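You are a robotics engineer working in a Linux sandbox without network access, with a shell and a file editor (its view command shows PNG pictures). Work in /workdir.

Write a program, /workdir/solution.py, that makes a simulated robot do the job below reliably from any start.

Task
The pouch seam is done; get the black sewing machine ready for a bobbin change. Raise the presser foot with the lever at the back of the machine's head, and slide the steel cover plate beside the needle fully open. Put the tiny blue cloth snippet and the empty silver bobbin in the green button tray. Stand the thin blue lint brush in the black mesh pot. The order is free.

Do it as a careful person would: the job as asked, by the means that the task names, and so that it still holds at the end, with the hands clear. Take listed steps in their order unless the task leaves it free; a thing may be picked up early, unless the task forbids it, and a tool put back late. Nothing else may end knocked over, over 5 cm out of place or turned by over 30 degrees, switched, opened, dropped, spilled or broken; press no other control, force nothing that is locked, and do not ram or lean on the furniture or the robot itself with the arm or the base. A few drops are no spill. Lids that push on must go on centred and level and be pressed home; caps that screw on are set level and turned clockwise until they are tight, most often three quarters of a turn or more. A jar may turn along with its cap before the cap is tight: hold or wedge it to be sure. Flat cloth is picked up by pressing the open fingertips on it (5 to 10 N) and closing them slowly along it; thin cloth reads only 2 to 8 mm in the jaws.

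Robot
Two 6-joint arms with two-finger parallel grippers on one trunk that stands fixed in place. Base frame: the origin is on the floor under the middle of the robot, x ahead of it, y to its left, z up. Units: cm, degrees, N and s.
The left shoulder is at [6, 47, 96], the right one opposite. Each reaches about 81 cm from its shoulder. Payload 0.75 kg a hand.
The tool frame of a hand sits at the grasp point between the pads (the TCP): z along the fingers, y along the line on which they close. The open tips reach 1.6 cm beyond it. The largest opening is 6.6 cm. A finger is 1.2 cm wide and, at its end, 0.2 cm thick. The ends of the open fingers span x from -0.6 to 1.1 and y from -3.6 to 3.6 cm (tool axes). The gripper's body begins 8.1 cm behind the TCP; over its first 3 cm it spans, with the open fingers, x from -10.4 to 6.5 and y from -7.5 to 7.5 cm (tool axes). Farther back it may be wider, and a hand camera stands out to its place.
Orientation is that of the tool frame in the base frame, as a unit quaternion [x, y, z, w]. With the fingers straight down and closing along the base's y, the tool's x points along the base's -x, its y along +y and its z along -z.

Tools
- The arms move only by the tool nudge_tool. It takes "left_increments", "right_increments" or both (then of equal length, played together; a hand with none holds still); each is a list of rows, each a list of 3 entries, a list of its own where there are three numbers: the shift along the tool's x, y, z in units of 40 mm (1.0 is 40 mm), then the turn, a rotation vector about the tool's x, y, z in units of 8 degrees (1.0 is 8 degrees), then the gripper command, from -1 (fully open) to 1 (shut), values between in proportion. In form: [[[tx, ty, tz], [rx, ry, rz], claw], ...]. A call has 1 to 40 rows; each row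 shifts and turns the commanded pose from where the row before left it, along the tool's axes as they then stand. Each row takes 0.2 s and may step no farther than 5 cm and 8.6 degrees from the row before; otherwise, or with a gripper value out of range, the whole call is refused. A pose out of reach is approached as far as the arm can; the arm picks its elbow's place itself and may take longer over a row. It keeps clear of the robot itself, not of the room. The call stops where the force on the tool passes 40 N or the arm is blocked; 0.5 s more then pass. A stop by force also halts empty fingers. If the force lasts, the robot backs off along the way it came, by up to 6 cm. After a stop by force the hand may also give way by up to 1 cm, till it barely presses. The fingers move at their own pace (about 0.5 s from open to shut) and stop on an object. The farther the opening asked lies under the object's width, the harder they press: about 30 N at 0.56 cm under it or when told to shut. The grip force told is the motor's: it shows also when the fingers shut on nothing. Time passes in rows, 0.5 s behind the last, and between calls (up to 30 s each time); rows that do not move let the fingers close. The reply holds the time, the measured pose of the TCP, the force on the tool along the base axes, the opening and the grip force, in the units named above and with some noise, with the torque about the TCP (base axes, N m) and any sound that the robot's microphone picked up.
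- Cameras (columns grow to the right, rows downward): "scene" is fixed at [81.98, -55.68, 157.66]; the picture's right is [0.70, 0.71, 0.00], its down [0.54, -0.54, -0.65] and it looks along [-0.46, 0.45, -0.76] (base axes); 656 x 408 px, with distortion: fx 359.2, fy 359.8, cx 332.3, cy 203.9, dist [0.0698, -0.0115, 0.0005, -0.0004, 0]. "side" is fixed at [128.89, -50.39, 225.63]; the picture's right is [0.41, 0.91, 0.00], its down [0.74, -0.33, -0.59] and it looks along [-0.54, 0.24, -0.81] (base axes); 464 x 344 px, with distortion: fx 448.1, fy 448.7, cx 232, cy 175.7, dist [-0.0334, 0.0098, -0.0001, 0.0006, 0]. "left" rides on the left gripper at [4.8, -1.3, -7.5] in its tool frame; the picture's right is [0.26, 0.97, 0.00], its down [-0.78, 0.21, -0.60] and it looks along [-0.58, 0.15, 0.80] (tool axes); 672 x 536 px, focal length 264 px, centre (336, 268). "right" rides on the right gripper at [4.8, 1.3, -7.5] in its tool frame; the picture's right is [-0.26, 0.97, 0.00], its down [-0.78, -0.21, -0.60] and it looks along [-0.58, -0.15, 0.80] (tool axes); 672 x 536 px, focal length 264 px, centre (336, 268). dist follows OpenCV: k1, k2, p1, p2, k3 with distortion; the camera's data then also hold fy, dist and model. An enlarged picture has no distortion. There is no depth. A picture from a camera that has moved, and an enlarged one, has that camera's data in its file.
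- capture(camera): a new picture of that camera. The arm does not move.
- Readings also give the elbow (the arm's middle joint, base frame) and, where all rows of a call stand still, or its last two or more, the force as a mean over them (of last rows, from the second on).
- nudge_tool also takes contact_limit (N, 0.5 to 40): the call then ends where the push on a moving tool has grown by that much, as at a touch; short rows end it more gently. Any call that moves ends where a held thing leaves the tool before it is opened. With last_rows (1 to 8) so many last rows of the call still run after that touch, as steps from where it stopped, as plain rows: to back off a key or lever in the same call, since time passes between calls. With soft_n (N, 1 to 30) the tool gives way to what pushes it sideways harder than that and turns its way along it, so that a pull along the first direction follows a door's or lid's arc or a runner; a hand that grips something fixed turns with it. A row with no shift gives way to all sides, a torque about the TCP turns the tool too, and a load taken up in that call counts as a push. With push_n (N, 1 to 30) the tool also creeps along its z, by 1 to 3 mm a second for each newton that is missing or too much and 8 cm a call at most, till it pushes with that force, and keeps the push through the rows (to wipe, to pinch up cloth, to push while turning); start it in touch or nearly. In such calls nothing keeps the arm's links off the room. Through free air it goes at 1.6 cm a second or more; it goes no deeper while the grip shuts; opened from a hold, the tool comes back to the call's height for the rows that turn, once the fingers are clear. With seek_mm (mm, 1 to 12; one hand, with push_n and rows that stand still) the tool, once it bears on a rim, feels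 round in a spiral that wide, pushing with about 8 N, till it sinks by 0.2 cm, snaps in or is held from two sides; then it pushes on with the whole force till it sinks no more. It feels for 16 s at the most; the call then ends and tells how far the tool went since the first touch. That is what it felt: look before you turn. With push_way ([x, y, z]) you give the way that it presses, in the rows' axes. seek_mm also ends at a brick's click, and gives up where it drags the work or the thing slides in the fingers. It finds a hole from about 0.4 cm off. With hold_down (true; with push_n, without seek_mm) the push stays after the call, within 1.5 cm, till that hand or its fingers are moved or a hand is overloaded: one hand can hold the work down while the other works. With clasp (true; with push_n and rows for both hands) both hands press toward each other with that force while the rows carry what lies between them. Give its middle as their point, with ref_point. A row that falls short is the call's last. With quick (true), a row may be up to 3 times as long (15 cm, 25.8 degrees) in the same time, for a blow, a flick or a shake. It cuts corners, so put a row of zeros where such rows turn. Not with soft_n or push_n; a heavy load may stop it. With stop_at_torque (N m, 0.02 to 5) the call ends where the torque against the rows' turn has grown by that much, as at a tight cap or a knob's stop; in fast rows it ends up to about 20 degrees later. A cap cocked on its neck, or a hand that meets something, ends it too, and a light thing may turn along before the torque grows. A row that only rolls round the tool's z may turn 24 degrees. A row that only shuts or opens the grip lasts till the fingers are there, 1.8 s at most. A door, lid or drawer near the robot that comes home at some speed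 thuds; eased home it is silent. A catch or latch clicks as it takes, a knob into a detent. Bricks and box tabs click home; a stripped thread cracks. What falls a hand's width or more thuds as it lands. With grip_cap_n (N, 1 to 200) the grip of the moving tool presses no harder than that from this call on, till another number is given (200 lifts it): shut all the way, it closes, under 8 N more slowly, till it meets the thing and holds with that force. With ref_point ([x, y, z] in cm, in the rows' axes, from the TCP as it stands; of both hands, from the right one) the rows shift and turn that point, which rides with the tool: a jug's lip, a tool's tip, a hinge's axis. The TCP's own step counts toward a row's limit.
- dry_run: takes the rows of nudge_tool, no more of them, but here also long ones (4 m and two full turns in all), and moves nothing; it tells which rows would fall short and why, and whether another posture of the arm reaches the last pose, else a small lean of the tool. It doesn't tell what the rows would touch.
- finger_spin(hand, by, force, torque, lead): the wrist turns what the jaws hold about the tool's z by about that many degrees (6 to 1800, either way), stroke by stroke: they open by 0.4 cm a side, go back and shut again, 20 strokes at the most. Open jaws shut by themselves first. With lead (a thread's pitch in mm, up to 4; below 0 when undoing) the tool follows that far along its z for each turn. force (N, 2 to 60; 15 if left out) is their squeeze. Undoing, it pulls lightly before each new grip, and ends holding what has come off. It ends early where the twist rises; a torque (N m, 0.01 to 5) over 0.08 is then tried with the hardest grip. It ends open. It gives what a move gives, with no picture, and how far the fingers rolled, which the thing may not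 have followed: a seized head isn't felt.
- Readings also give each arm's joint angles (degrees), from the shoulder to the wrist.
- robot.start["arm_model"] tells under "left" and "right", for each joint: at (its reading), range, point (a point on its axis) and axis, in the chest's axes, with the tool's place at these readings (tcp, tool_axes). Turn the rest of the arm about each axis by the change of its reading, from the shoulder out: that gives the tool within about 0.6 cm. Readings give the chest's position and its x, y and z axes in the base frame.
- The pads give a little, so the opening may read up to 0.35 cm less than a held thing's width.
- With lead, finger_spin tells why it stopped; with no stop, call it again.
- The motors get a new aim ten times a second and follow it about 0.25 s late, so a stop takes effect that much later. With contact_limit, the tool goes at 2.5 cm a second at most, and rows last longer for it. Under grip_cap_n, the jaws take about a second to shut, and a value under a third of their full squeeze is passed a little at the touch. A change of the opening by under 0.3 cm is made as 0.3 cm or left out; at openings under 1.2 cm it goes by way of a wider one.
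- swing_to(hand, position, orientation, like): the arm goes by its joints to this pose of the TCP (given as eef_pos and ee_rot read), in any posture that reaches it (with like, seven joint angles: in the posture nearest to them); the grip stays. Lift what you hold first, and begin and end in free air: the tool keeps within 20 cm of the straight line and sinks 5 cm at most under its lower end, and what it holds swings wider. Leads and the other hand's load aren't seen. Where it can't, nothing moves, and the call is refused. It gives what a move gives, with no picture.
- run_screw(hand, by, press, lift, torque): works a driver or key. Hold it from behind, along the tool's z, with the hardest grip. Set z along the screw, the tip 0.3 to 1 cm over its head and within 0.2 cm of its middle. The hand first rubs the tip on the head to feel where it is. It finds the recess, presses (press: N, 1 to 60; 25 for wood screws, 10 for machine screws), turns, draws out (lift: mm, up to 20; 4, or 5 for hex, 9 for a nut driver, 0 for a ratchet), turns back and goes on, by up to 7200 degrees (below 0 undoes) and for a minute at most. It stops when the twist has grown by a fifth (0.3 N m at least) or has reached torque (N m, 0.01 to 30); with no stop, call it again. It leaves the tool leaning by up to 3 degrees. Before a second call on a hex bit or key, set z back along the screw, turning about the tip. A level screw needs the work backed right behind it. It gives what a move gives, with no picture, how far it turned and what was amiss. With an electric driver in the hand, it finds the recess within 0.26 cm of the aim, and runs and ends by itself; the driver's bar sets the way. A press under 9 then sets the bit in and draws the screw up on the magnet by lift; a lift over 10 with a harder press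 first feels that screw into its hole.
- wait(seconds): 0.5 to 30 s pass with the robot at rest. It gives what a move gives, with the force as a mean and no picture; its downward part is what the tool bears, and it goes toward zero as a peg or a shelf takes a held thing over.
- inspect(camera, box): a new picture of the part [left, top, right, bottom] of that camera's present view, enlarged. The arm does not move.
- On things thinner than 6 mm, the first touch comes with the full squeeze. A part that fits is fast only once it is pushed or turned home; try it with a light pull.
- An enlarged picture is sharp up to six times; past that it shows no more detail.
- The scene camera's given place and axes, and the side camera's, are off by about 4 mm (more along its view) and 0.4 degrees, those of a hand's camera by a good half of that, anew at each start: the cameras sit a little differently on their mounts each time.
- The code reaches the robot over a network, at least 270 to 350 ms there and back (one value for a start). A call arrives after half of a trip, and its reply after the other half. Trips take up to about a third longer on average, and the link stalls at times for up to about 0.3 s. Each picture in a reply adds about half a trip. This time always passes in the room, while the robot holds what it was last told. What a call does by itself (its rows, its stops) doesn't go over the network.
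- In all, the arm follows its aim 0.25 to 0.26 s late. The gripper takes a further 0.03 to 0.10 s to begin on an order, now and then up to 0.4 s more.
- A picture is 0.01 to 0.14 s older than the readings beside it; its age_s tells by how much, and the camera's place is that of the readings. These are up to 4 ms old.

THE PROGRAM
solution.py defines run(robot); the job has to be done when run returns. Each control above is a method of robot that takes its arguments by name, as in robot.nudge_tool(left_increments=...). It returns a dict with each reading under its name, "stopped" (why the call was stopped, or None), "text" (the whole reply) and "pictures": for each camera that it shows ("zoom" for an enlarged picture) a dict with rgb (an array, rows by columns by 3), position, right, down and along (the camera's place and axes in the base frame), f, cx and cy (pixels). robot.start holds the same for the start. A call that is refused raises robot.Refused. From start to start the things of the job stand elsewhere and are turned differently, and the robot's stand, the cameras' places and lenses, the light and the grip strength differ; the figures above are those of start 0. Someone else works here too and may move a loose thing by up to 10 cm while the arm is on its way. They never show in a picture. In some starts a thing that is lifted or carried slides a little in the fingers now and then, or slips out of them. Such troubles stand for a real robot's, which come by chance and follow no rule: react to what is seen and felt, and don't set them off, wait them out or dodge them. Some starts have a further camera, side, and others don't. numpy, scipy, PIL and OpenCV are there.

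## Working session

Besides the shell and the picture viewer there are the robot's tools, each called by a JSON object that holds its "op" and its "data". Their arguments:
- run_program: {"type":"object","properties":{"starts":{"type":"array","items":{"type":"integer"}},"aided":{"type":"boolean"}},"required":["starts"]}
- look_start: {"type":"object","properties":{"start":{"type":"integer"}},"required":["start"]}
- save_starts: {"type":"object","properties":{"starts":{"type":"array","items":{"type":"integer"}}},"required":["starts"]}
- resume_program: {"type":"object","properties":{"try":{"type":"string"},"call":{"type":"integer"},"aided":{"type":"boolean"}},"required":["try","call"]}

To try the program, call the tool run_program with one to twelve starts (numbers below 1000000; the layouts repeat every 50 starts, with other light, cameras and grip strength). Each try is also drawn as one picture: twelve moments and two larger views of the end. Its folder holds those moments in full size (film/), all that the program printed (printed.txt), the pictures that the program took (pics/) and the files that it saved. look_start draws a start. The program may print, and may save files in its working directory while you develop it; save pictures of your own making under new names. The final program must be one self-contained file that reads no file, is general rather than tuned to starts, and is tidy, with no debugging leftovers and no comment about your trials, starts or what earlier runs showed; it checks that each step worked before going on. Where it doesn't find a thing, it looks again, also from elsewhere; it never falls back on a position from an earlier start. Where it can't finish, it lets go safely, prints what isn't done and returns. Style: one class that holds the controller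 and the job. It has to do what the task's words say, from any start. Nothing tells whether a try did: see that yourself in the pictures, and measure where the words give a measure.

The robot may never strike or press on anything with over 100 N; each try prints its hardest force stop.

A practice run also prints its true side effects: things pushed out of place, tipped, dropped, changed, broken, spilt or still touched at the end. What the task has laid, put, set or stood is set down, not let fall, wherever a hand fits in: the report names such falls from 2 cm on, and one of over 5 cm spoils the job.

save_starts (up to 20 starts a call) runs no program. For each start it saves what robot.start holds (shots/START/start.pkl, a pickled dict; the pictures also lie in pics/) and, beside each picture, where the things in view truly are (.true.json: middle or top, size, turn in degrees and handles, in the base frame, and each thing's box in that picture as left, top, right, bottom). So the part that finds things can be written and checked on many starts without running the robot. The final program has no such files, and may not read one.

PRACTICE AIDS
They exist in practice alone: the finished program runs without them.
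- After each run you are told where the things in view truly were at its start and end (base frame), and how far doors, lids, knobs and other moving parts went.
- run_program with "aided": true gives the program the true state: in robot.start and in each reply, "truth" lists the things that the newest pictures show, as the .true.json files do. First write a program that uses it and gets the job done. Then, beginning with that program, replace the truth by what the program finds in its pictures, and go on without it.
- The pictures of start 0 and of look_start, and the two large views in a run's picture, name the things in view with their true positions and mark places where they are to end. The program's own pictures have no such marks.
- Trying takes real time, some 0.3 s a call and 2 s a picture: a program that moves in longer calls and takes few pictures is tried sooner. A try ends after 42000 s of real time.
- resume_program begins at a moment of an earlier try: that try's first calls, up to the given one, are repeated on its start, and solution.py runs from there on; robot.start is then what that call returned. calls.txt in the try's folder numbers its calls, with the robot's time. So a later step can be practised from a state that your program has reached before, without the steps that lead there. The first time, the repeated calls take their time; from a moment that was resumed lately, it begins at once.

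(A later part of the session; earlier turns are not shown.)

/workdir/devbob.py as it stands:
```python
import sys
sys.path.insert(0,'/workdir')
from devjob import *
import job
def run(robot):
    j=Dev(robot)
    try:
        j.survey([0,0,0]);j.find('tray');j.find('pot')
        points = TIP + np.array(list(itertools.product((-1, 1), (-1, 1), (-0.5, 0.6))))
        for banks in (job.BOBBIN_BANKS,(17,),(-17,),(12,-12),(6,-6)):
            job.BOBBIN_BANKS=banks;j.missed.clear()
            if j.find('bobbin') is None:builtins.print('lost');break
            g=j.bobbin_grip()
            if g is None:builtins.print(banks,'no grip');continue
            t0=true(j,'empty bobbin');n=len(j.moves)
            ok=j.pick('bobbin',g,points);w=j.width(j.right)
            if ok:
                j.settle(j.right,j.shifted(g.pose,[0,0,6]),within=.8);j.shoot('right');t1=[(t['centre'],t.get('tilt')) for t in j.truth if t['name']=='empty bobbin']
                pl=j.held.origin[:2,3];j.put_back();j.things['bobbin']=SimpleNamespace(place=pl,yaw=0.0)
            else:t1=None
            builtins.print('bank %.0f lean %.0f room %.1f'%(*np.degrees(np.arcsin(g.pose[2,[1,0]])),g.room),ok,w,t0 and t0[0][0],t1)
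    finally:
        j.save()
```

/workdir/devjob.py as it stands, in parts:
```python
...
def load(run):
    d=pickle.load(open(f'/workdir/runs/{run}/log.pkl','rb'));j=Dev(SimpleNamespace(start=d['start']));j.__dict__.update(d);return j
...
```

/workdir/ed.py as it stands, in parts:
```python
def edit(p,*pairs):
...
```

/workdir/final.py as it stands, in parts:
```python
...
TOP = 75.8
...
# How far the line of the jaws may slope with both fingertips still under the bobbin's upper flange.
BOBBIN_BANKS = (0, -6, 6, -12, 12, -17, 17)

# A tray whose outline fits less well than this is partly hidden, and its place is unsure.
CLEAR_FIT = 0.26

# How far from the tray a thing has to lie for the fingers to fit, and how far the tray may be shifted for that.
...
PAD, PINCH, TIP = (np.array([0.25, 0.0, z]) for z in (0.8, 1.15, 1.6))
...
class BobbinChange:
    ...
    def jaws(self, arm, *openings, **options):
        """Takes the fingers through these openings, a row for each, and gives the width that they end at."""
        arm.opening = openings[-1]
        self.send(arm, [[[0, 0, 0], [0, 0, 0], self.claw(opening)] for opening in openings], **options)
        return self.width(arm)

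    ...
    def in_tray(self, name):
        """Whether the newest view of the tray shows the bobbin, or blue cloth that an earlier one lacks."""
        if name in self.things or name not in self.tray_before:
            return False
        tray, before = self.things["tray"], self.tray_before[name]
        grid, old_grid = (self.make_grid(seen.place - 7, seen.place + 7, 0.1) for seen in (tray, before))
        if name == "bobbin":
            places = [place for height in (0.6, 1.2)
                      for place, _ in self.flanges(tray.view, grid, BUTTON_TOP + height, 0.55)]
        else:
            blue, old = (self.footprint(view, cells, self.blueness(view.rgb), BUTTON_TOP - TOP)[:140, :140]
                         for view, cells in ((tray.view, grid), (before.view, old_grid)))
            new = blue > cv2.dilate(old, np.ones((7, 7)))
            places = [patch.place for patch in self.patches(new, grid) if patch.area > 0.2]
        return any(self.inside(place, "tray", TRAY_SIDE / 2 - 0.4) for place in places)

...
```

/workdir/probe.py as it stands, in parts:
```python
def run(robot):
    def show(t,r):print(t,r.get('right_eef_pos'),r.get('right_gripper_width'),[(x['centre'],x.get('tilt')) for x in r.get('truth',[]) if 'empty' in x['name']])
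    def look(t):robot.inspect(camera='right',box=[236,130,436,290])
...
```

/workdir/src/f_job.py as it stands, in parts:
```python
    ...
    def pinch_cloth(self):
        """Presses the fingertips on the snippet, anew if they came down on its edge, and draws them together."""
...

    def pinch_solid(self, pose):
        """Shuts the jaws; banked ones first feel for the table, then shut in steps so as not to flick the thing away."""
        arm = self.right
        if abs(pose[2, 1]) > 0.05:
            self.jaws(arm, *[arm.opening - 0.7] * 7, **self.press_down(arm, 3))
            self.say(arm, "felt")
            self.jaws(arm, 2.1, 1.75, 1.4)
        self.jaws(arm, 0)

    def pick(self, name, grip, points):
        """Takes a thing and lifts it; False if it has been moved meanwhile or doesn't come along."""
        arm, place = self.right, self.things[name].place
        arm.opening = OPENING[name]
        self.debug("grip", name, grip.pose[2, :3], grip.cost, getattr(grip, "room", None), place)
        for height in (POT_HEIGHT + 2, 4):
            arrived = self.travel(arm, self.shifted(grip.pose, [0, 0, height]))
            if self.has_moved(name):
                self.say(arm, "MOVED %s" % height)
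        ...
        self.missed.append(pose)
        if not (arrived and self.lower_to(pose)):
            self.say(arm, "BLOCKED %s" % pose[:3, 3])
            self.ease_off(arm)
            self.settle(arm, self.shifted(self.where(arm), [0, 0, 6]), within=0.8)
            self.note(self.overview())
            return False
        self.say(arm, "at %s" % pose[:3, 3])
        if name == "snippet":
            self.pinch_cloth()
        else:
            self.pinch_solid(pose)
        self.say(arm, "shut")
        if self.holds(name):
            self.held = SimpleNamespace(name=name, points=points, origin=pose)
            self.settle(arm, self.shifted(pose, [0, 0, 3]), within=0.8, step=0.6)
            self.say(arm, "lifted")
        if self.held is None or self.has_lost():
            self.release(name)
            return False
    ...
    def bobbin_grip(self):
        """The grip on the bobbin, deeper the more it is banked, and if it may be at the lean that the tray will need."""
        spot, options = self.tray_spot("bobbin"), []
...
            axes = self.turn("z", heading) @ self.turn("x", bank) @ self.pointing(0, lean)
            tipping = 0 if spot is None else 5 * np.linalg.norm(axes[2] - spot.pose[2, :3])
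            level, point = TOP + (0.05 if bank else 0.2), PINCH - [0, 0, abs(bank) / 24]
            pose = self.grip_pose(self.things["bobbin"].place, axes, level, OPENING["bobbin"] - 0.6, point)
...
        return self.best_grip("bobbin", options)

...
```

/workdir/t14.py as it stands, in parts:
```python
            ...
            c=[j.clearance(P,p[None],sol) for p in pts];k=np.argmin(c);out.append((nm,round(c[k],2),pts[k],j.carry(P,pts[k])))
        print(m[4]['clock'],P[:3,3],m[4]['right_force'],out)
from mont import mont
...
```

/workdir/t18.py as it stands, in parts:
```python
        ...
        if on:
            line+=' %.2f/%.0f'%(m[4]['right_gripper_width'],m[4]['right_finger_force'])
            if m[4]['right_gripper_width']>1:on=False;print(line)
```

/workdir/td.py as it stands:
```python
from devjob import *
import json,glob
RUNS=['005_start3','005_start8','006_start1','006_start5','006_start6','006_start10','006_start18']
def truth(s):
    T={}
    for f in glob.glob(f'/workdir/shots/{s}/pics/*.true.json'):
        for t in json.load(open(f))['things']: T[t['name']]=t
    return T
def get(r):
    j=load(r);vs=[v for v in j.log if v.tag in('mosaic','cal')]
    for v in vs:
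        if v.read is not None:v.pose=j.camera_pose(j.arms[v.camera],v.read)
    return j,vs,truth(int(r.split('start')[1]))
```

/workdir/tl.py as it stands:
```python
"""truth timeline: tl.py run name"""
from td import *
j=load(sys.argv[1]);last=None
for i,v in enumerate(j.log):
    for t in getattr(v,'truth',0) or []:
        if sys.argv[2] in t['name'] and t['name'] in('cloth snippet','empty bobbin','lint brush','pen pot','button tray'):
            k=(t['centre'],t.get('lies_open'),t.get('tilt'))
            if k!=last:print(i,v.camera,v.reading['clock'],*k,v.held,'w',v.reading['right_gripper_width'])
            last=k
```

{"op": "run_program", "data": {"starts": [432,132,182,124], "aided": true}}

```text
start 432: the program ran to its end; ended at 299 s after 159 calls; force stops 1, the hardest at 40 N; side effects: none; picture: runs/056_start432/film.png
truly, at the start (base frame, cm): presser foot lever middle [34.9, 20.3, 83.9], turned to -0.0 degrees (shut 0.0, open 80.0); slide plate middle [40.0, 15.6, 75.9], slid to 0.0 (shut 0.0, open 5.2); cloth snippet middle [37.2, -2.9, 76.0], its own corners [[37.8, -3.7, 75.8], [37.5, -1.6, 75.8], [36.7, -1.5, 76.0], [36.8, -4.0, 76.2]], 100% lying open; button tray middle [44.2, 1.0, 77.1], turned 74.0 degrees; empty bobbin middle [59.7, -11.5, 76.4], turned -68.0 degrees; lint brush middle [37.9, -19.6, 76.2], turned 42.0 degrees; pen pot middle [55.0, -20.9, 80.7], turned 20.0 degrees; foot pressure screw middle [38.2, 20.4, 95.6], turned to 0.0 degrees (shut -180.0, open 180.0); thread take-up lever middle [40.0, 18.7, 92.0], slid to -0.0 (shut -3.5, open 1.2); needle bar middle [39.6, 20.1, 86.5], slid to 0.77 (shut -0.3, open 2.9); thread tension dial middle [38.1, 17.8, 86.1], turned to 0.0 degrees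 (shut -120.0, open 120.0); navy thread spool middle [40.0, 41.8, 96.8], turned 90.0 degrees; presser foot middle [38.4, 20.0, 81.6], slid to -0.0 (shut 0.0, open 1.0); bobbin winder lever middle [36.9, 46.2, 95.4], turned to 0.0 degrees (shut 0.0, open 50.0); winder spindle middle [41.2, 45.8, 95.0], turned to 0.0 degrees (shut 0.0, open 360.0); button middle [40.8, -1.0, 76.4], turned -69.0 degrees
truly, at the end (base frame, cm): presser foot lever middle [34.9, 20.3, 83.9], turned to -0.0 degrees (shut 0.0, open 80.0); slide plate middle [40.0, 15.6, 75.9], slid to 0.0 (shut 0.0, open 5.2); cloth snippet middle [37.2, -2.9, 76.0], its own corners [[37.8, -3.7, 75.8], [37.5, -1.6, 75.8], [36.7, -1.5, 76.0], [36.8, -4.0, 76.2]], 100% lying open; button tray middle [44.2, 1.0, 77.1], turned 74.0 degrees; empty bobbin middle [57.7, -14.6, 76.4], turned 63.0 degrees; lint brush middle [37.9, -19.6, 76.2], turned 42.0 degrees; pen pot middle [48.5, -20.6, 80.7], turned 21.0 degrees; table leaf middle [42.9, -15.1, 74.9], turned to -0.0 degrees (shut 0.0, open 119.0); button middle [46.1, -2.9, 76.4], turned 69.0 degrees; button middle [46.7, -0.5, 76.4], turned 106.0 degrees; button middle [43.8, -2.2, 76.4], turned -180.0 degrees; button middle [47.6, 2.3, 76.4], turned 143.0 degrees; button middle [44.4, 0.2, 76.4], turned -143.0 degrees; button middle [45.1, 2.4, 76.4], turned -106.0 degrees; button middle [40.8, -1.0, 76.4], turned -69.0 degrees; button middle [42.1, 1.2, 76.4], turned -32.0 degrees
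truly, parts that move: presser foot lever turns from 0 (shut) to 80 (open) degrees: -0 at the start, -0 to -0 on the way, -0 at the end; slide plate slides from 0 (shut) to 52 (open) mm: 0 at the start, 0 to 0 on the way, 0 at the end; foot pressure screw turns from -180 (shut) to 180 (open) degrees: 0 at the start, 0 to 0 on the way, 0 at the end; thread take-up lever slides from -35 (shut) to 12 (open) mm: -0 at the start, -0 to -0 on the way, -0 at the end; needle bar slides from -3 (shut) to 29 (open) mm: 7.7 at the start, 7.7 to 7.7 on the way, 7.7 at the end; thread tension dial turns from -120 (shut) to 120 (open) degrees: 0 at the start, 0 to 0 on the way, 0 at the end; presser foot slides from 0 (shut) to 10 (open) mm: -0 at the start, -0 to -0 on the way, -0 at the end; bobbin winder lever turns from 0 (shut) to 50 (open) degrees: 0 at the start, 0 to 0 on the way, 0 at the end
bank 12 lean -49 room 1.0 False 3.41 [59.7, -11.5, 76.4] None
bank 17 lean -19 room 1.7 True 1.81 [59.7, -11.5, 76.4] [([59.7, -11.4, 82.8], 15)]
bank -17 lean -29 room 1.7 True 1.79 [59.9, -11.6, 76.4] [([59.8, -12.1, 83.1], 18)]
bank -12 lean -24 room 1.2 False 3.0 [59.8, -12.3, 76.4] None
bank -6 lean -20 room 0.6 True 1.92 [58.3, -14.1, 76.4] [([57.7, -14.2, 83.0], 6)]

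start 132: the program ran to its end; ended at 357 s after 199 calls; force stops 0; side effects: none; picture: runs/056_start132/film.png
truly, at the start (base frame, cm): presser foot lever middle [34.9, 20.3, 83.9], turned to -0.0 degrees (shut 0.0, open 80.0); slide plate middle [40.0, 15.6, 75.9], slid to 0.0 (shut 0.0, open 5.2); cloth snippet middle [37.2, -2.8, 76.0], its own corners [[37.8, -3.7, 75.8], [37.5, -1.6, 75.8], [36.7, -1.5, 76.0], [36.8, -4.0, 76.2]], 100% lying open; button tray middle [44.2, 1.0, 77.1], turned 74.0 degrees; empty bobbin middle [59.7, -11.5, 76.4], turned -68.0 degrees; lint brush middle [37.9, -19.6, 76.2], turned 42.0 degrees; pen pot middle [55.0, -20.9, 80.7], turned 20.0 degrees; foot pressure screw middle [38.2, 20.4, 95.6], turned to 0.0 degrees (shut -180.0, open 180.0); thread take-up lever middle [40.0, 18.7, 92.0], slid to -0.0 (shut -3.5, open 1.2); thread tension dial middle [38.1, 17.8, 86.1], turned to 0.0 degrees (shut -120.0, open 120.0); needle bar middle [39.6, 20.1, 86.5], slid to 0.77 (shut -0.3, open 2.9); presser foot middle [38.4, 20.0, 81.6], slid to -0.0 (shut 0.0, open 1.0); navy thread spool middle [40.0, 41.8, 96.8], turned 90.0 degrees; button middle [42.6, 4.6, 76.4], turned 5.0 degrees; button middle [42.1, 1.2, 76.4], turned -32.0 degrees; button middle [45.1, 2.4, 76.4], turned -106.0 degrees
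truly, at the end (base frame, cm): presser foot lever middle [34.9, 20.3, 83.9], turned to -0.0 degrees (shut 0.0, open 80.0); slide plate middle [40.0, 15.6, 75.9], slid to 0.0 (shut 0.0, open 5.2); cloth snippet middle [37.2, -2.8, 76.0], its own corners [[37.8, -3.7, 75.8], [37.5, -1.6, 75.8], [36.7, -1.5, 76.0], [36.8, -4.0, 76.2]], 100% lying open; button tray middle [44.2, 1.0, 77.1], turned 74.0 degrees; empty bobbin middle [59.2, -10.1, 76.4], turned -37.0 degrees; lint brush middle [37.9, -19.6, 76.2], turned 42.0 degrees; pen pot middle [55.0, -20.9, 80.7], turned 20.0 degrees; button middle [46.1, -2.8, 76.4], turned 69.0 degrees; button middle [46.7, -0.5, 76.4], turned 106.0 degrees; button middle [47.6, 2.3, 76.4], turned 143.0 degrees; button middle [43.8, -2.2, 76.4], turned -180.0 degrees; table leaf middle [42.9, -15.1, 74.9], turned to -0.0 degrees (shut 0.0, open 119.0); button middle [44.4, 0.2, 76.4], turned -143.0 degrees; button middle [45.1, 2.4, 76.4], turned -106.0 degrees; button middle [40.8, -1.0, 76.4], turned -69.0 degrees; button middle [42.1, 1.2, 76.4], turned -32.0 degrees
truly, parts that move: presser foot lever turns from 0 (shut) to 80 (open) degrees: -0 at the start, -0 to -0 on the way, -0 at the end; slide plate slides from 0 (shut) to 52 (open) mm: 0 at the start, 0 to 0 on the way, 0 at the end; foot pressure screw turns from -180 (shut) to 180 (open) degrees: 0 at the start, 0 to 0 on the way, 0 at the end; thread take-up lever slides from -35 (shut) to 12 (open) mm: -0 at the start, -0 to -0 on the way, -0 at the end; thread tension dial turns from -120 (shut) to 120 (open) degrees: 0 at the start, 0 to 0 on the way, 0 at the end; needle bar slides from -3 (shut) to 29 (open) mm: 7.7 at the start, 7.7 to 7.7 on the way, 7.7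 at the end; presser foot slides from 0 (shut) to 10 (open) mm: -0 at the start, -0 to -0 on the way, -0 at the end; hand crank turns from 0 (shut) to 360 (open) degrees: -0 at the start, -0 to -0 on the way, -0 at the end
bank 12 lean -49 room 1.0 True 1.82 [59.7, -11.5, 76.4] [([59.9, -11.6, 83.1], 12)]
bank 17 lean -47 room 0.8 True 1.82 [59.6, -11.0, 76.4] [([59.8, -11.2, 82.9], 18)]
bank -17 lean -43 room 0.9 True 1.82 [59.7, -10.5, 76.4] [([59.6, -10.7, 83.4], 18)]
bank 12 lean -44 room 1.1 True 1.94 [59.5, -10.7, 76.4] [([59.2, -10.6, 82.3], 4)]
bank 6 lean -55 room 0.7 True 1.82 [59.3, -10.4, 76.4] [([59.2, -10.4, 82.8], 6)]

start 182: the program ran to its end; ended at 362 s after 199 calls; force stops 0; side effects: none; picture: runs/056_start182/film.png
truly, at the start (base frame, cm): presser foot lever middle [34.9, 20.3, 83.9], turned to -0.0 degrees (shut 0.0, open 80.0); slide plate middle [40.0, 15.6, 75.9], slid to 0.0 (shut 0.0, open 5.2); cloth snippet middle [37.2, -2.9, 76.0], its own corners [[37.8, -3.7, 75.8], [37.5, -1.6, 75.8], [36.7, -1.5, 76.0], [36.8, -4.0, 76.2]], 100% lying open; button tray middle [44.2, 1.0, 77.1], turned 74.0 degrees; empty bobbin middle [59.7, -11.5, 76.4], turned -68.0 degrees; lint brush middle [37.9, -19.6, 76.2], turned 42.0 degrees; pen pot middle [55.0, -20.9, 80.7], turned 20.0 degrees; foot pressure screw middle [38.2, 20.4, 95.6], turned to 0.0 degrees (shut -180.0, open 180.0); thread take-up lever middle [40.0, 18.7, 92.0], slid to -0.0 (shut -3.5, open 1.2); thread tension dial middle [38.1, 17.8, 86.1], turned to 0.0 degrees (shut -120.0, open 120.0); needle bar middle [39.6, 20.1, 86.5], slid to 0.77 (shut -0.3, open 2.9); presser foot middle [38.4, 20.0, 81.6], slid to -0.0 (shut 0.0, open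 1.0); navy thread spool middle [40.0, 41.8, 96.8], turned 90.0 degrees; button middle [40.8, -1.0, 76.4], turned -69.0 degrees; button middle [43.8, -2.2, 76.4], turned -180.0 degrees; table leaf middle [42.9, -15.1, 74.9], turned to -0.0 degrees (shut 0.0, open 119.0)
truly, at the end (base frame, cm): presser foot lever middle [34.9, 20.3, 83.9], turned to -0.0 degrees (shut 0.0, open 80.0); slide plate middle [40.0, 15.6, 75.9], slid to 0.0 (shut 0.0, open 5.2); cloth snippet middle [37.2, -2.9, 76.0], its own corners [[37.8, -3.7, 75.8], [37.5, -1.6, 75.8], [36.7, -1.5, 76.0], [36.8, -4.0, 76.2]], 100% lying open; button tray middle [44.2, 1.0, 77.1], turned 74.0 degrees; empty bobbin middle [59.4, -11.2, 76.4], turned -60.0 degrees; lint brush middle [37.9, -19.6, 76.2], turned 42.0 degrees; pen pot middle [55.0, -20.9, 80.7], turned 20.0 degrees; button middle [46.1, -2.9, 76.4], turned 69.0 degrees; button middle [46.7, -0.5, 76.4], turned 106.0 degrees; table leaf middle [42.9, -15.1, 74.9], turned to -0.0 degrees (shut 0.0, open 119.0); button middle [47.6, 2.3, 76.4], turned 143.0 degrees; button middle [43.8, -2.2, 76.4], turned -180.0 degrees; button middle [44.4, 0.2, 76.4], turned -143.0 degrees; button middle [45.1, 2.4, 76.4], turned -106.0 degrees; button middle [40.8, -1.0, 76.4], turned -69.0 degrees; button middle [42.1, 1.2, 76.4], turned -32.0 degrees
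truly, parts that move: presser foot lever turns from 0 (shut) to 80 (open) degrees: -0 at the start, -0 to -0 on the way, -0 at the end; slide plate slides from 0 (shut) to 52 (open) mm: 0 at the start, 0 to 0 on the way, 0 at the end; foot pressure screw turns from -180 (shut) to 180 (open) degrees: 0 at the start, 0 to 0 on the way, 0 at the end; thread take-up lever slides from -35 (shut) to 12 (open) mm: -0 at the start, -0 to -0 on the way, -0 at the end; thread tension dial turns from -120 (shut) to 120 (open) degrees: 0 at the start, 0 to 0 on the way, 0 at the end; needle bar slides from -3 (shut) to 29 (open) mm: 7.7 at the start, 7.7 to 7.7 on the way, 7.7 at the end; presser foot slides from 0 (shut) to 10 (open) mm: -0 at the start, -0 to -0 on the way, -0 at the end; table leaf turns from 0 (shut) to 119 (open) degrees: -0 at the start, -0 to -0 on the way, -0 at the end
bank 12 lean -49 room 1.0 False 3.4 [59.7, -11.5, 76.4] None
bank 17 lean -33 room 1.2 True 1.8 [59.5, -11.9, 76.4] [([59.6, -11.8, 82.9], 15)]
bank -17 lean -19 room -0.0 True 1.82 [59.5, -11.8, 76.4] [([59.8, -12.0, 82.4], 14)]
bank 12 lean -49 room 1.0 True 1.85 [59.5, -11.7, 76.4] [([59.2, -11.3, 82.2], 4)]
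bank -6 lean -50 room 0.9 True 1.95 [59.3, -11.4, 76.4] [([59.3, -11.6, 82.7], 8)]

start 124: the program ran to its end; ended at 335 s after 180 calls; force stops 0; side effects: none; picture: runs/056_start124/film.png
truly, at the start (base frame, cm): presser foot lever middle [34.9, 25.3, 83.9], turned to -0.0 degrees (shut 0.0, open 80.0); slide plate middle [40.0, 20.6, 75.9], slid to 0.0 (shut 0.0, open 5.2); cloth snippet middle [37.2, 2.1, 76.0], its own corners [[37.8, 1.3, 75.8], [37.5, 3.4, 75.8], [36.7, 3.5, 76.0], [36.8, 1.0, 76.2]], 100% lying open; button tray middle [48.8, 7.9, 77.2], turned -13.0 degrees; empty bobbin middle [57.9, -5.7, 76.4], turned 118.0 degrees; lint brush middle [41.0, -10.2, 76.2], turned -150.0 degrees; pen pot middle [56.4, -15.0, 80.7], turned -34.0 degrees; foot pressure screw middle [38.2, 25.4, 95.6], turned to 0.0 degrees (shut -180.0, open 180.0); thread take-up lever middle [40.0, 23.7, 92.0], slid to -0.0 (shut -3.5, open 1.2); thread tension dial middle [38.1, 22.8, 86.1], turned to 0.0 degrees (shut -120.0, open 120.0); needle bar middle [39.6, 25.1, 86.5], slid to 0.77 (shut -0.3, open 2.9); table leaf middle [42.9, -10.1, 74.9], turned to -0.0 degrees (shut 0.0, open 119.0); pink bobbin middle [29.9, -20.0, 76.4], turned 90.0 degrees; presser foot middle [38.4, 25.0, 81.6], slid to -0.0 (shut 0.0, open 1.0); button middle [45.1, 5.8, 76.4], turned -18.0 degrees; navy thread spool middle [40.0, 46.8, 96.8], turned 90.0 degrees
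truly, at the end (base frame, cm): presser foot lever middle [34.9, 25.3, 83.9], turned to -0.0 degrees (shut 0.0, open 80.0); slide plate middle [40.0, 20.6, 75.9], slid to 0.0 (shut 0.0, open 5.2); cloth snippet middle [37.2, 2.1, 76.0], its own corners [[37.8, 1.3, 75.8], [37.5, 3.4, 75.8], [36.7, 3.5, 76.0], [36.8, 1.0, 76.2]], 100% lying open; button tray middle [48.8, 7.9, 77.2], turned -13.0 degrees; empty bobbin middle [48.8, -3.0, 76.4], turned 123.0 degrees; lint brush middle [41.0, -10.2, 76.2], turned -150.0 degrees; pen pot middle [56.5, -15.9, 80.7], turned -32.0 degrees; button middle [50.2, 4.6, 76.4], turned 56.0 degrees; button middle [50.2, 7.1, 76.4], turned 167.0 degrees; button middle [47.4, 5.3, 76.4], turned 19.0 degrees; button middle [52.3, 9.7, 76.5], turned -82.0 degrees; button middle [48.0, 7.6, 76.4], turned 130.0 degrees; table leaf middle [42.9, -10.1, 74.9], turned to -0.0 degrees (shut 0.0, open 119.0); button middle [45.0, 5.8, 76.4], turned -18.0 degrees; button middle [48.8, 10.0, 76.4], turned -119.0 degrees; button middle [45.6, 8.1, 76.4], turned 93.0 degrees
truly, parts that move: presser foot lever turns from 0 (shut) to 80 (open) degrees: -0 at the start, -0 to -0 on the way, -0 at the end; slide plate slides from 0 (shut) to 52 (open) mm: 0 at the start, 0 to 0 on the way, 0 at the end; foot pressure screw turns from -180 (shut) to 180 (open) degrees: 0 at the start, 0 to 0 on the way, 0 at the end; thread take-up lever slides from -35 (shut) to 12 (open) mm: -0 at the start, -0 to -0 on the way, -0 at the end; thread tension dial turns from -120 (shut) to 120 (open) degrees: 0 at the start, 0 to 0 on the way, 0 at the end; needle bar slides from -3 (shut) to 29 (open) mm: 7.7 at the start, 7.7 to 7.7 on the way, 7.7 at the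 end; table leaf turns from 0 (shut) to 119 (open) degrees: -0 at the start, -0 to -0 on the way, -0 at the end; presser foot slides from 0 (shut) to 10 (open) mm: -0 at the start, -0 to -0 on the way, -0 at the end
bank 0 lean -55 room 0.5 True 1.82 [57.9, -5.7, 76.4] [([57.7, -5.7, 82.2], 0)]
bank 17 lean -47 room 0.6 True 1.82 [58.0, -5.8, 76.4] [([57.9, -5.5, 82.2], 17)]
bank -17 lean -43 room 1.0 False 3.0 [58.0, -5.0, 76.4] None
bank 12 lean -44 room 1.4 True 1.82 [57.1, -5.8, 76.4] [([56.7, -5.6, 82.4], 12)]
bank -6 lean -45 room 1.6 False 3.0 [56.8, -5.0, 76.4] None
```

```bash
cd /workdir && cp final_v5.py solution.py
```

```text
(no output)
```

```bash
cd /workdir && cat > t49.py <<'E'
from td import *
print=builtins.print
for r in sys.argv[1:]:
    j=load(r);print(r);M=j.moves
    for i,m in enumerate(M):
        if m[4].get('stopped'):print('  STOP',m[4]['clock'],m[4]['stopped'][:90],m[4]['right_eef_pos'],m[4]['right_force'])
        if 'push_n' in m[2]:
            print(' t',m[4]['clock'],'before',np.array(m[3]['right_eef_pos']),' '.join('| %s w%.2f f%.0f'%(np.round(np.subtract(k[4]['right_eef_pos'],m[3]['right_eef_pos']),2),k[4]['right_gripper_width'],k[4]['right_finger_force']) for k in M[i:i+5]))
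E
python t49.py 056_start432 056_start124 056_start182; grep -E "^(grip|at )" runs/056_start124/dbg.txt runs/056_start182/dbg.txt runs/056_start432/dbg.txt | sed -E 's/ q \[.*//; s/runs.056_start//' | cut -c1-140; python tl.py 056_start124 bobbin | cut -c1-90
```

```text
056_start432
 t 170.3 before [ 60.02 -12.16  78.26] | [ 0.05  0.03 -0.18] w2.68 f0 | [ 0.07  0.01 -0.26] w2.15 f2 | [ 0.13  0.   -0.13] w1.81 f32 | [-0.17 -0.1   2.2 ] w1.81 f32 | [-0.21 -0.09  5.78] w1.81 f32
  STOP 171.7 stopped in row 1 (right hand): the force on the tool passed its limit at 40 N (the reading [60.09, -12.15, 78.0] [-10.2, -4.9, -0.3]
 t 210.2 before [ 60.12 -12.47  77.96] | [ 0.02  0.15 -0.11] w2.65 f0 | [ 0.02  0.16 -0.24] w1.81 f26 | [ 0.04  0.16 -0.24] w1.79 f33 | [-0.3  -0.09  2.25] w1.79 f33 | [-0.13 -0.03  6.08] w1.79 f33
 t 248.3 before [ 59.95 -12.82  77.95] | [0.35 0.25 0.09] w2.69 f0 | [0.46 0.27 0.03] w1.40 f0 | [0.51 0.22 0.  ] w0.00 f26 | [ 0.49  0.24 -0.03] w0.00 f26 | [ 0.41  0.22 -0.05] w3.00 f0
 t 280.6 before [ 58.32 -14.56  77.88] | [ 0.39  0.26 -0.2 ] w2.69 f0 | [ 0.45  0.37 -0.26] w1.92 f33 | [ 0.46  0.37 -0.26] w1.92 f34 | [-0.37 -0.36  1.61] w1.92 f33 | [-0.25 -0.22  2.64] w1.92 f33
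056_start124
 t 207.1 before [57.47 -4.96 78.21] | [-0.02  0.   -0.1 ] w2.71 f0 | [-0.06 -0.12 -0.16] w1.98 f22 | [-0.06 -0.12 -0.16] w1.98 f22 | [-0.31 -0.25  1.74] w1.82 f18 | [-0.19 -0.03  2.89] w1.82 f18
 t 248.2 before [57.53 -4.01 78.3 ] | [ 0.25  0.2  -0.13] w2.64 f0 | [ 0.35  0.22 -0.22] w1.49 f0 | [ 0.35  0.27 -0.08] w0.00 f17 | [ 0.34  0.27 -0.1 ] w0.00 f16 | [ 0.38  0.21 -0.09] w2.97 f0
  STOP 250.3 stopped in row 3 (right hand): the held thing left the tool; the commanded pose is now the [57.88, -3.79, 78.08] [-9.9, -13.8, 2.2]
 t 281.5 before [56.61 -4.99 78.15] | [ 0.09 -0.02 -0.02] w2.77 f0 | [ 0.1  -0.07 -0.13] w1.82 f15 | [ 0.12 -0.06 -0.13] w1.82 f21 | [-0.34 -0.36  1.03] w1.82 f22 | [-0.09 -0.12  2.97] w1.82 f22
 t 326.1 before [56.29 -4.23 78.03] | [ 0.03 -0.05 -0.04] w2.67 f0 | [-0.02  0.16 -0.11] w1.39 f0 | [-0.07  0.22 -0.17] w0.00 f17 | [ 0.1   0.21 -0.2 ] w0.00 f17 | [ 0.35  0.   -0.05] w2.97 f0
056_start182
 t 208.2 before [ 59.55 -12.69  77.9 ] | [-0.09  0.08 -0.1 ] w2.70 f0 | [-0.01  0.07 -0.15] w1.82 f19 | [ 0.    0.08 -0.15] w1.80 f33 | [-0.38 -0.4   1.6 ] w1.80 f33 | [-0.08 -0.12  2.84] w1.80 f33
 t 255.6 before [ 59.56 -12.14  77.99] | [-0.05  0.   -0.12] w2.67 f0 | [-0.03  0.04 -0.17] w1.95 f32 | [-0.02  0.05 -0.17] w1.95 f32 | [-0.2  -0.19  1.92] w1.82 f28 | [-0.04 -0.01  3.2 ] w1.82 f28
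 t 301.3 before [ 59.51 -12.85  77.7 ] | [ 0.24  0.09 -0.04] w2.70 f0 | [ 0.3   0.12 -0.01] w1.88 f33 | [ 0.31  0.12 -0.01] w1.88 f32 | [-0.39 -0.11  0.59] w1.85 f32 | [-0.12  0.24  3.11] w1.85 f31
 t 345.7 before [ 59.   -12.08  77.55] | [ 0.02  0.26 -0.07] w2.65 f0 | [ 0.04  0.33 -0.09] w1.95 f32 | [ 0.05  0.33 -0.09] w1.95 f33 | [-0.25 -0.15  2.23] w1.95 f33 | [-0.07  0.    2.92] w1.95 f33
124/dbg.txt:grip bobbin [-0.82  0.   -0.57] 5.37 0.48 [58. -6.]
124/dbg.txt:at [57.2  -6.   77.64] t 158.9 p [57.29 -6.03 77.63] F [3.0, 6.5, 2.4] w 3.4 0.0
124/dbg.txt:grip bobbin [-0.73  0.29 -0.61] 7.27 0.64 [58.1 -6.1]
124/dbg.txt:at [57.79 -6.19 77.89] t 204.6 p [57.89 -6.1  78.07] F [3.6, 3.0, 4.7] w 3.3 0.1
124/dbg.txt:grip bobbin [-0.68 -0.29 -0.68] 6.26 1.0 [58.1 -5.3]
124/dbg.txt:at [57.83 -5.2  77.94] t 245.7 p [57.9  -5.07 78.15] F [17.6, 22.0, -4.2] w 3.4 0.1
124/dbg.txt:grip bobbin [-0.69  0.21 -0.69] 4.25 1.35 [57.2 -6.2]
124/dbg.txt:at [56.89 -6.15 77.86] t 279.0 p [56.97 -6.04 78.  ] F [14.3, 18.9, -0.3] w 3.37 0.0
124/dbg.txt:grip bobbin [-0.7 -0.1 -0.7] 3.52 1.61 [57.  -5.4]
124/dbg.txt:at [56.54 -5.32 77.74] t 323.8 p [56.61 -5.24 77.86] F [-4.5, -6.1, 1.2] w 3.43 1.0
182/dbg.txt:grip bobbin [-0.75  0.21 -0.63] 7.05 1.02 [ 59.6 -11.6]
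182/dbg.txt:grip bobbin [-0.55  0.29 -0.78] 6.91 1.18 [ 59.4 -12. ]
182/dbg.txt:at [ 59.26 -11.97  78.  ] t 206.0 p [ 59.31 -11.96  78.  ] F [11.7, 12.9, 4.2] w 3.4 0.1
182/dbg.txt:grip bobbin [-0.33 -0.29 -0.9 ] 10.72 -0.02 [ 59.4 -11.9]
182/dbg.txt:at [ 59.36 -11.64  77.98] t 253.2 p [ 59.32 -11.57  78.  ] F [-15.9, -12.9, 3.3] w 3.4 0.0
182/dbg.txt:grip bobbin [-0.75  0.21 -0.63] 6.9 1.02 [ 59.4 -11.8]
182/dbg.txt:at [ 59.04 -11.74  77.81] t 299.0 p [ 59.16 -11.92  77.79] F [8.7, 8.2, -6.1] w 3.4 0.1
182/dbg.txt:grip bobbin [-0.76 -0.1  -0.64] 6.42 0.87 [ 59.1 -11.5]
182/dbg.txt:at [ 58.61 -11.09  77.69] t 343.4 p [ 58.65 -11.17  77.64] F [-19.2, -21.5, 7.6] w 3.4 0.1
432/dbg.txt:grip bobbin [-0.75  0.21 -0.63] 6.68 1.02 [ 59.5 -10.4]
432/dbg.txt:grip bobbin [-0.33  0.29 -0.9 ] 5.27 1.74 [ 59.5 -10.4]
432/dbg.txt:at [ 59.72 -10.52  77.98] t 167.8 p [ 59.76 -10.49  78.06] F [5.0, 2.4, 3.6] w 3.41 0.1
432/dbg.txt:grip bobbin [-0.48 -0.29 -0.83] 4.68 1.69 [ 59.7 -10.6]
432/dbg.txt:at [ 59.62 -10.37  78.01] t 207.7 p [ 59.78 -10.41  78.01] F [3.4, 2.2, 4.6] w 3.41 0.1
432/dbg.txt:grip bobbin [-0.41 -0.21 -0.89] 4.17 1.23 [ 59.6 -11.2]
432/dbg.txt:at [ 59.59 -11.    77.92] t 245.9 p [ 59.68 -10.9   77.95] F [13.7, 9.4, -6.5] w 3.39 0.0
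432/dbg.txt:grip bobbin [-0.34 -0.1  -0.93] 5.25 0.57 [ 58.1 -12.9]
432/dbg.txt:at [ 58.1  -12.82  77.79] t 278.2 p [ 58.14 -12.74  77.82] F [-19.4, -14.2, 2.7] w 3.41 0.1
0 scene 10.9 [57.9, -5.7, 76.4] None 0 None w 6.6
22 right 163.9 [57.7, -5.7, 82.2] None 0 bobbin w 1.82
23 right 182.1 [58.0, -5.8, 76.4] None 0 None w 6.6
28 right 214.5 [57.9, -5.5, 82.2] None 17 bobbin w 1.82
29 right 230.7 [58.0, -5.0, 76.4] None 0 None w 6.6
34 right 260.0 [57.1, -5.8, 76.4] None 0 None w 6.6
39 right 289.8 [56.7, -5.6, 82.4] None 12 bobbin w 1.82
40 right 303.2 [56.8, -5.0, 76.4] None 0 None w 6.6
43 scene 312.7 [48.8, -3.0, 76.4] None 0 None w 3.4
```

```bash
cd /workdir && python - <<'E'
from ed import edit
edit('f_job.py',
(('    def pinch_solid(self, pose):','    def pick(self'),''),
('''        if name == "snippet":
            self.pinch_cloth()
        else:
            self.pinch_solid(pose)''','''        if name == "bobbin":
            self.jaws(arm, *BOBBIN_CLOSING)
        if name == "snippet":
            self.pinch_cloth()
        else:
            self.jaws(arm, 0)'''),
('''        """The grip on the bobbin, deeper the more it is banked, and if it may be at the lean that the tray will need."""''',
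 '''        """The grip on the bobbin, lower and deeper if banked, and if it may be at the lean that the tray will need."""'''),
('''TOP + (0.05 if bank else 0.2), PINCH - [0, 0, abs(bank) / 24]''','''(TOP + 0.05, PAD) if bank else (TOP + 0.2, PINCH)'''))
edit('0_head.py',('''BOBBIN_BANKS = (0, -6, 6, -12, 12, -17, 17)
''','''BOBBIN_BANKS = (0, -6, 6, -12, 12, -17, 17)

# The jaws close on the bobbin by these openings, so that a poor grip can't flick it away.
BOBBIN_CLOSING = (2.4, 2.05, 1.7, 1.35)
'''))
E
sh final.sh; diff final_v5.py final.py; cp devbob.py solution.py
```

```text
unused ['CHAIN_APPROX_NONE', 'INTER_NEAREST', 'MORPH_CLOSE', 'MORPH_ELLIPSE', 'MORPH_OPEN', 'RETR_EXTERNAL', 'TM_CCORR_NORMED', 'WARP_INVERSE_MAP']
long [] 1649
40a41,46
> # How far the line of the jaws may slope with both fingertips still under the bobbin's upper flange.
> BOBBIN_BANKS = (0, -6, 6, -12, 12, -17, 17)
> 
> # The jaws close on the bobbin by these openings, so that a poor grip can't flick it away.
> BOBBIN_CLOSING = (2.4, 2.05, 1.7, 1.35)
> 
1316a1323,1324
>         if name == "bobbin":
>             self.jaws(arm, *BOBBIN_CLOSING)
1444c1452
<         """The grip on the bobbin, if it may be at the lean that the tray will need."""
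---
>         """The grip on the bobbin, lower and deeper if banked, and if it may be at the lean that the tray will need."""
1446c1454
<         for heading, bank, lean in itertools.product(range(0, 360, 15), (0, -12, 12, -22, 22), range(-30, 56, 5)):
---
>         for heading, bank, lean in itertools.product(range(0, 360, 15), BOBBIN_BANKS, range(-30, 56, 5)):
1449,1451c1457,1459
<             level = TOP + (0.05 if bank else 0.2)
<             pose = self.grip_pose(self.things["bobbin"].place, axes, level, OPENING["bobbin"] - 0.6)
<             options.append(self.option(abs(lean) / 90 + abs(bank) / 10 + tipping, pose))
---
>             level, point = (TOP + 0.05, PAD) if bank else (TOP + 0.2, PINCH)
>             pose = self.grip_pose(self.things["bobbin"].place, axes, level, OPENING["bobbin"] - 0.6, point)
>             options.append(self.option(abs(lean) / 90 + abs(bank) / 8 + tipping, pose))
1475c1483,1486
<                 return False
---
>                 if self.longest_span == STRETCHED_SPAN:
>                     return False
>                 self.longest_span = STRETCHED_SPAN
>                 continue
1621c1632
<         for _ in range(3):
---
>         for span in (EASY_SPAN, STRETCHED_SPAN, STRETCHED_SPAN):
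1624a1636
>                 self.longest_span = span
1630d1641
<             self.longest_span = STRETCHED_SPAN
```

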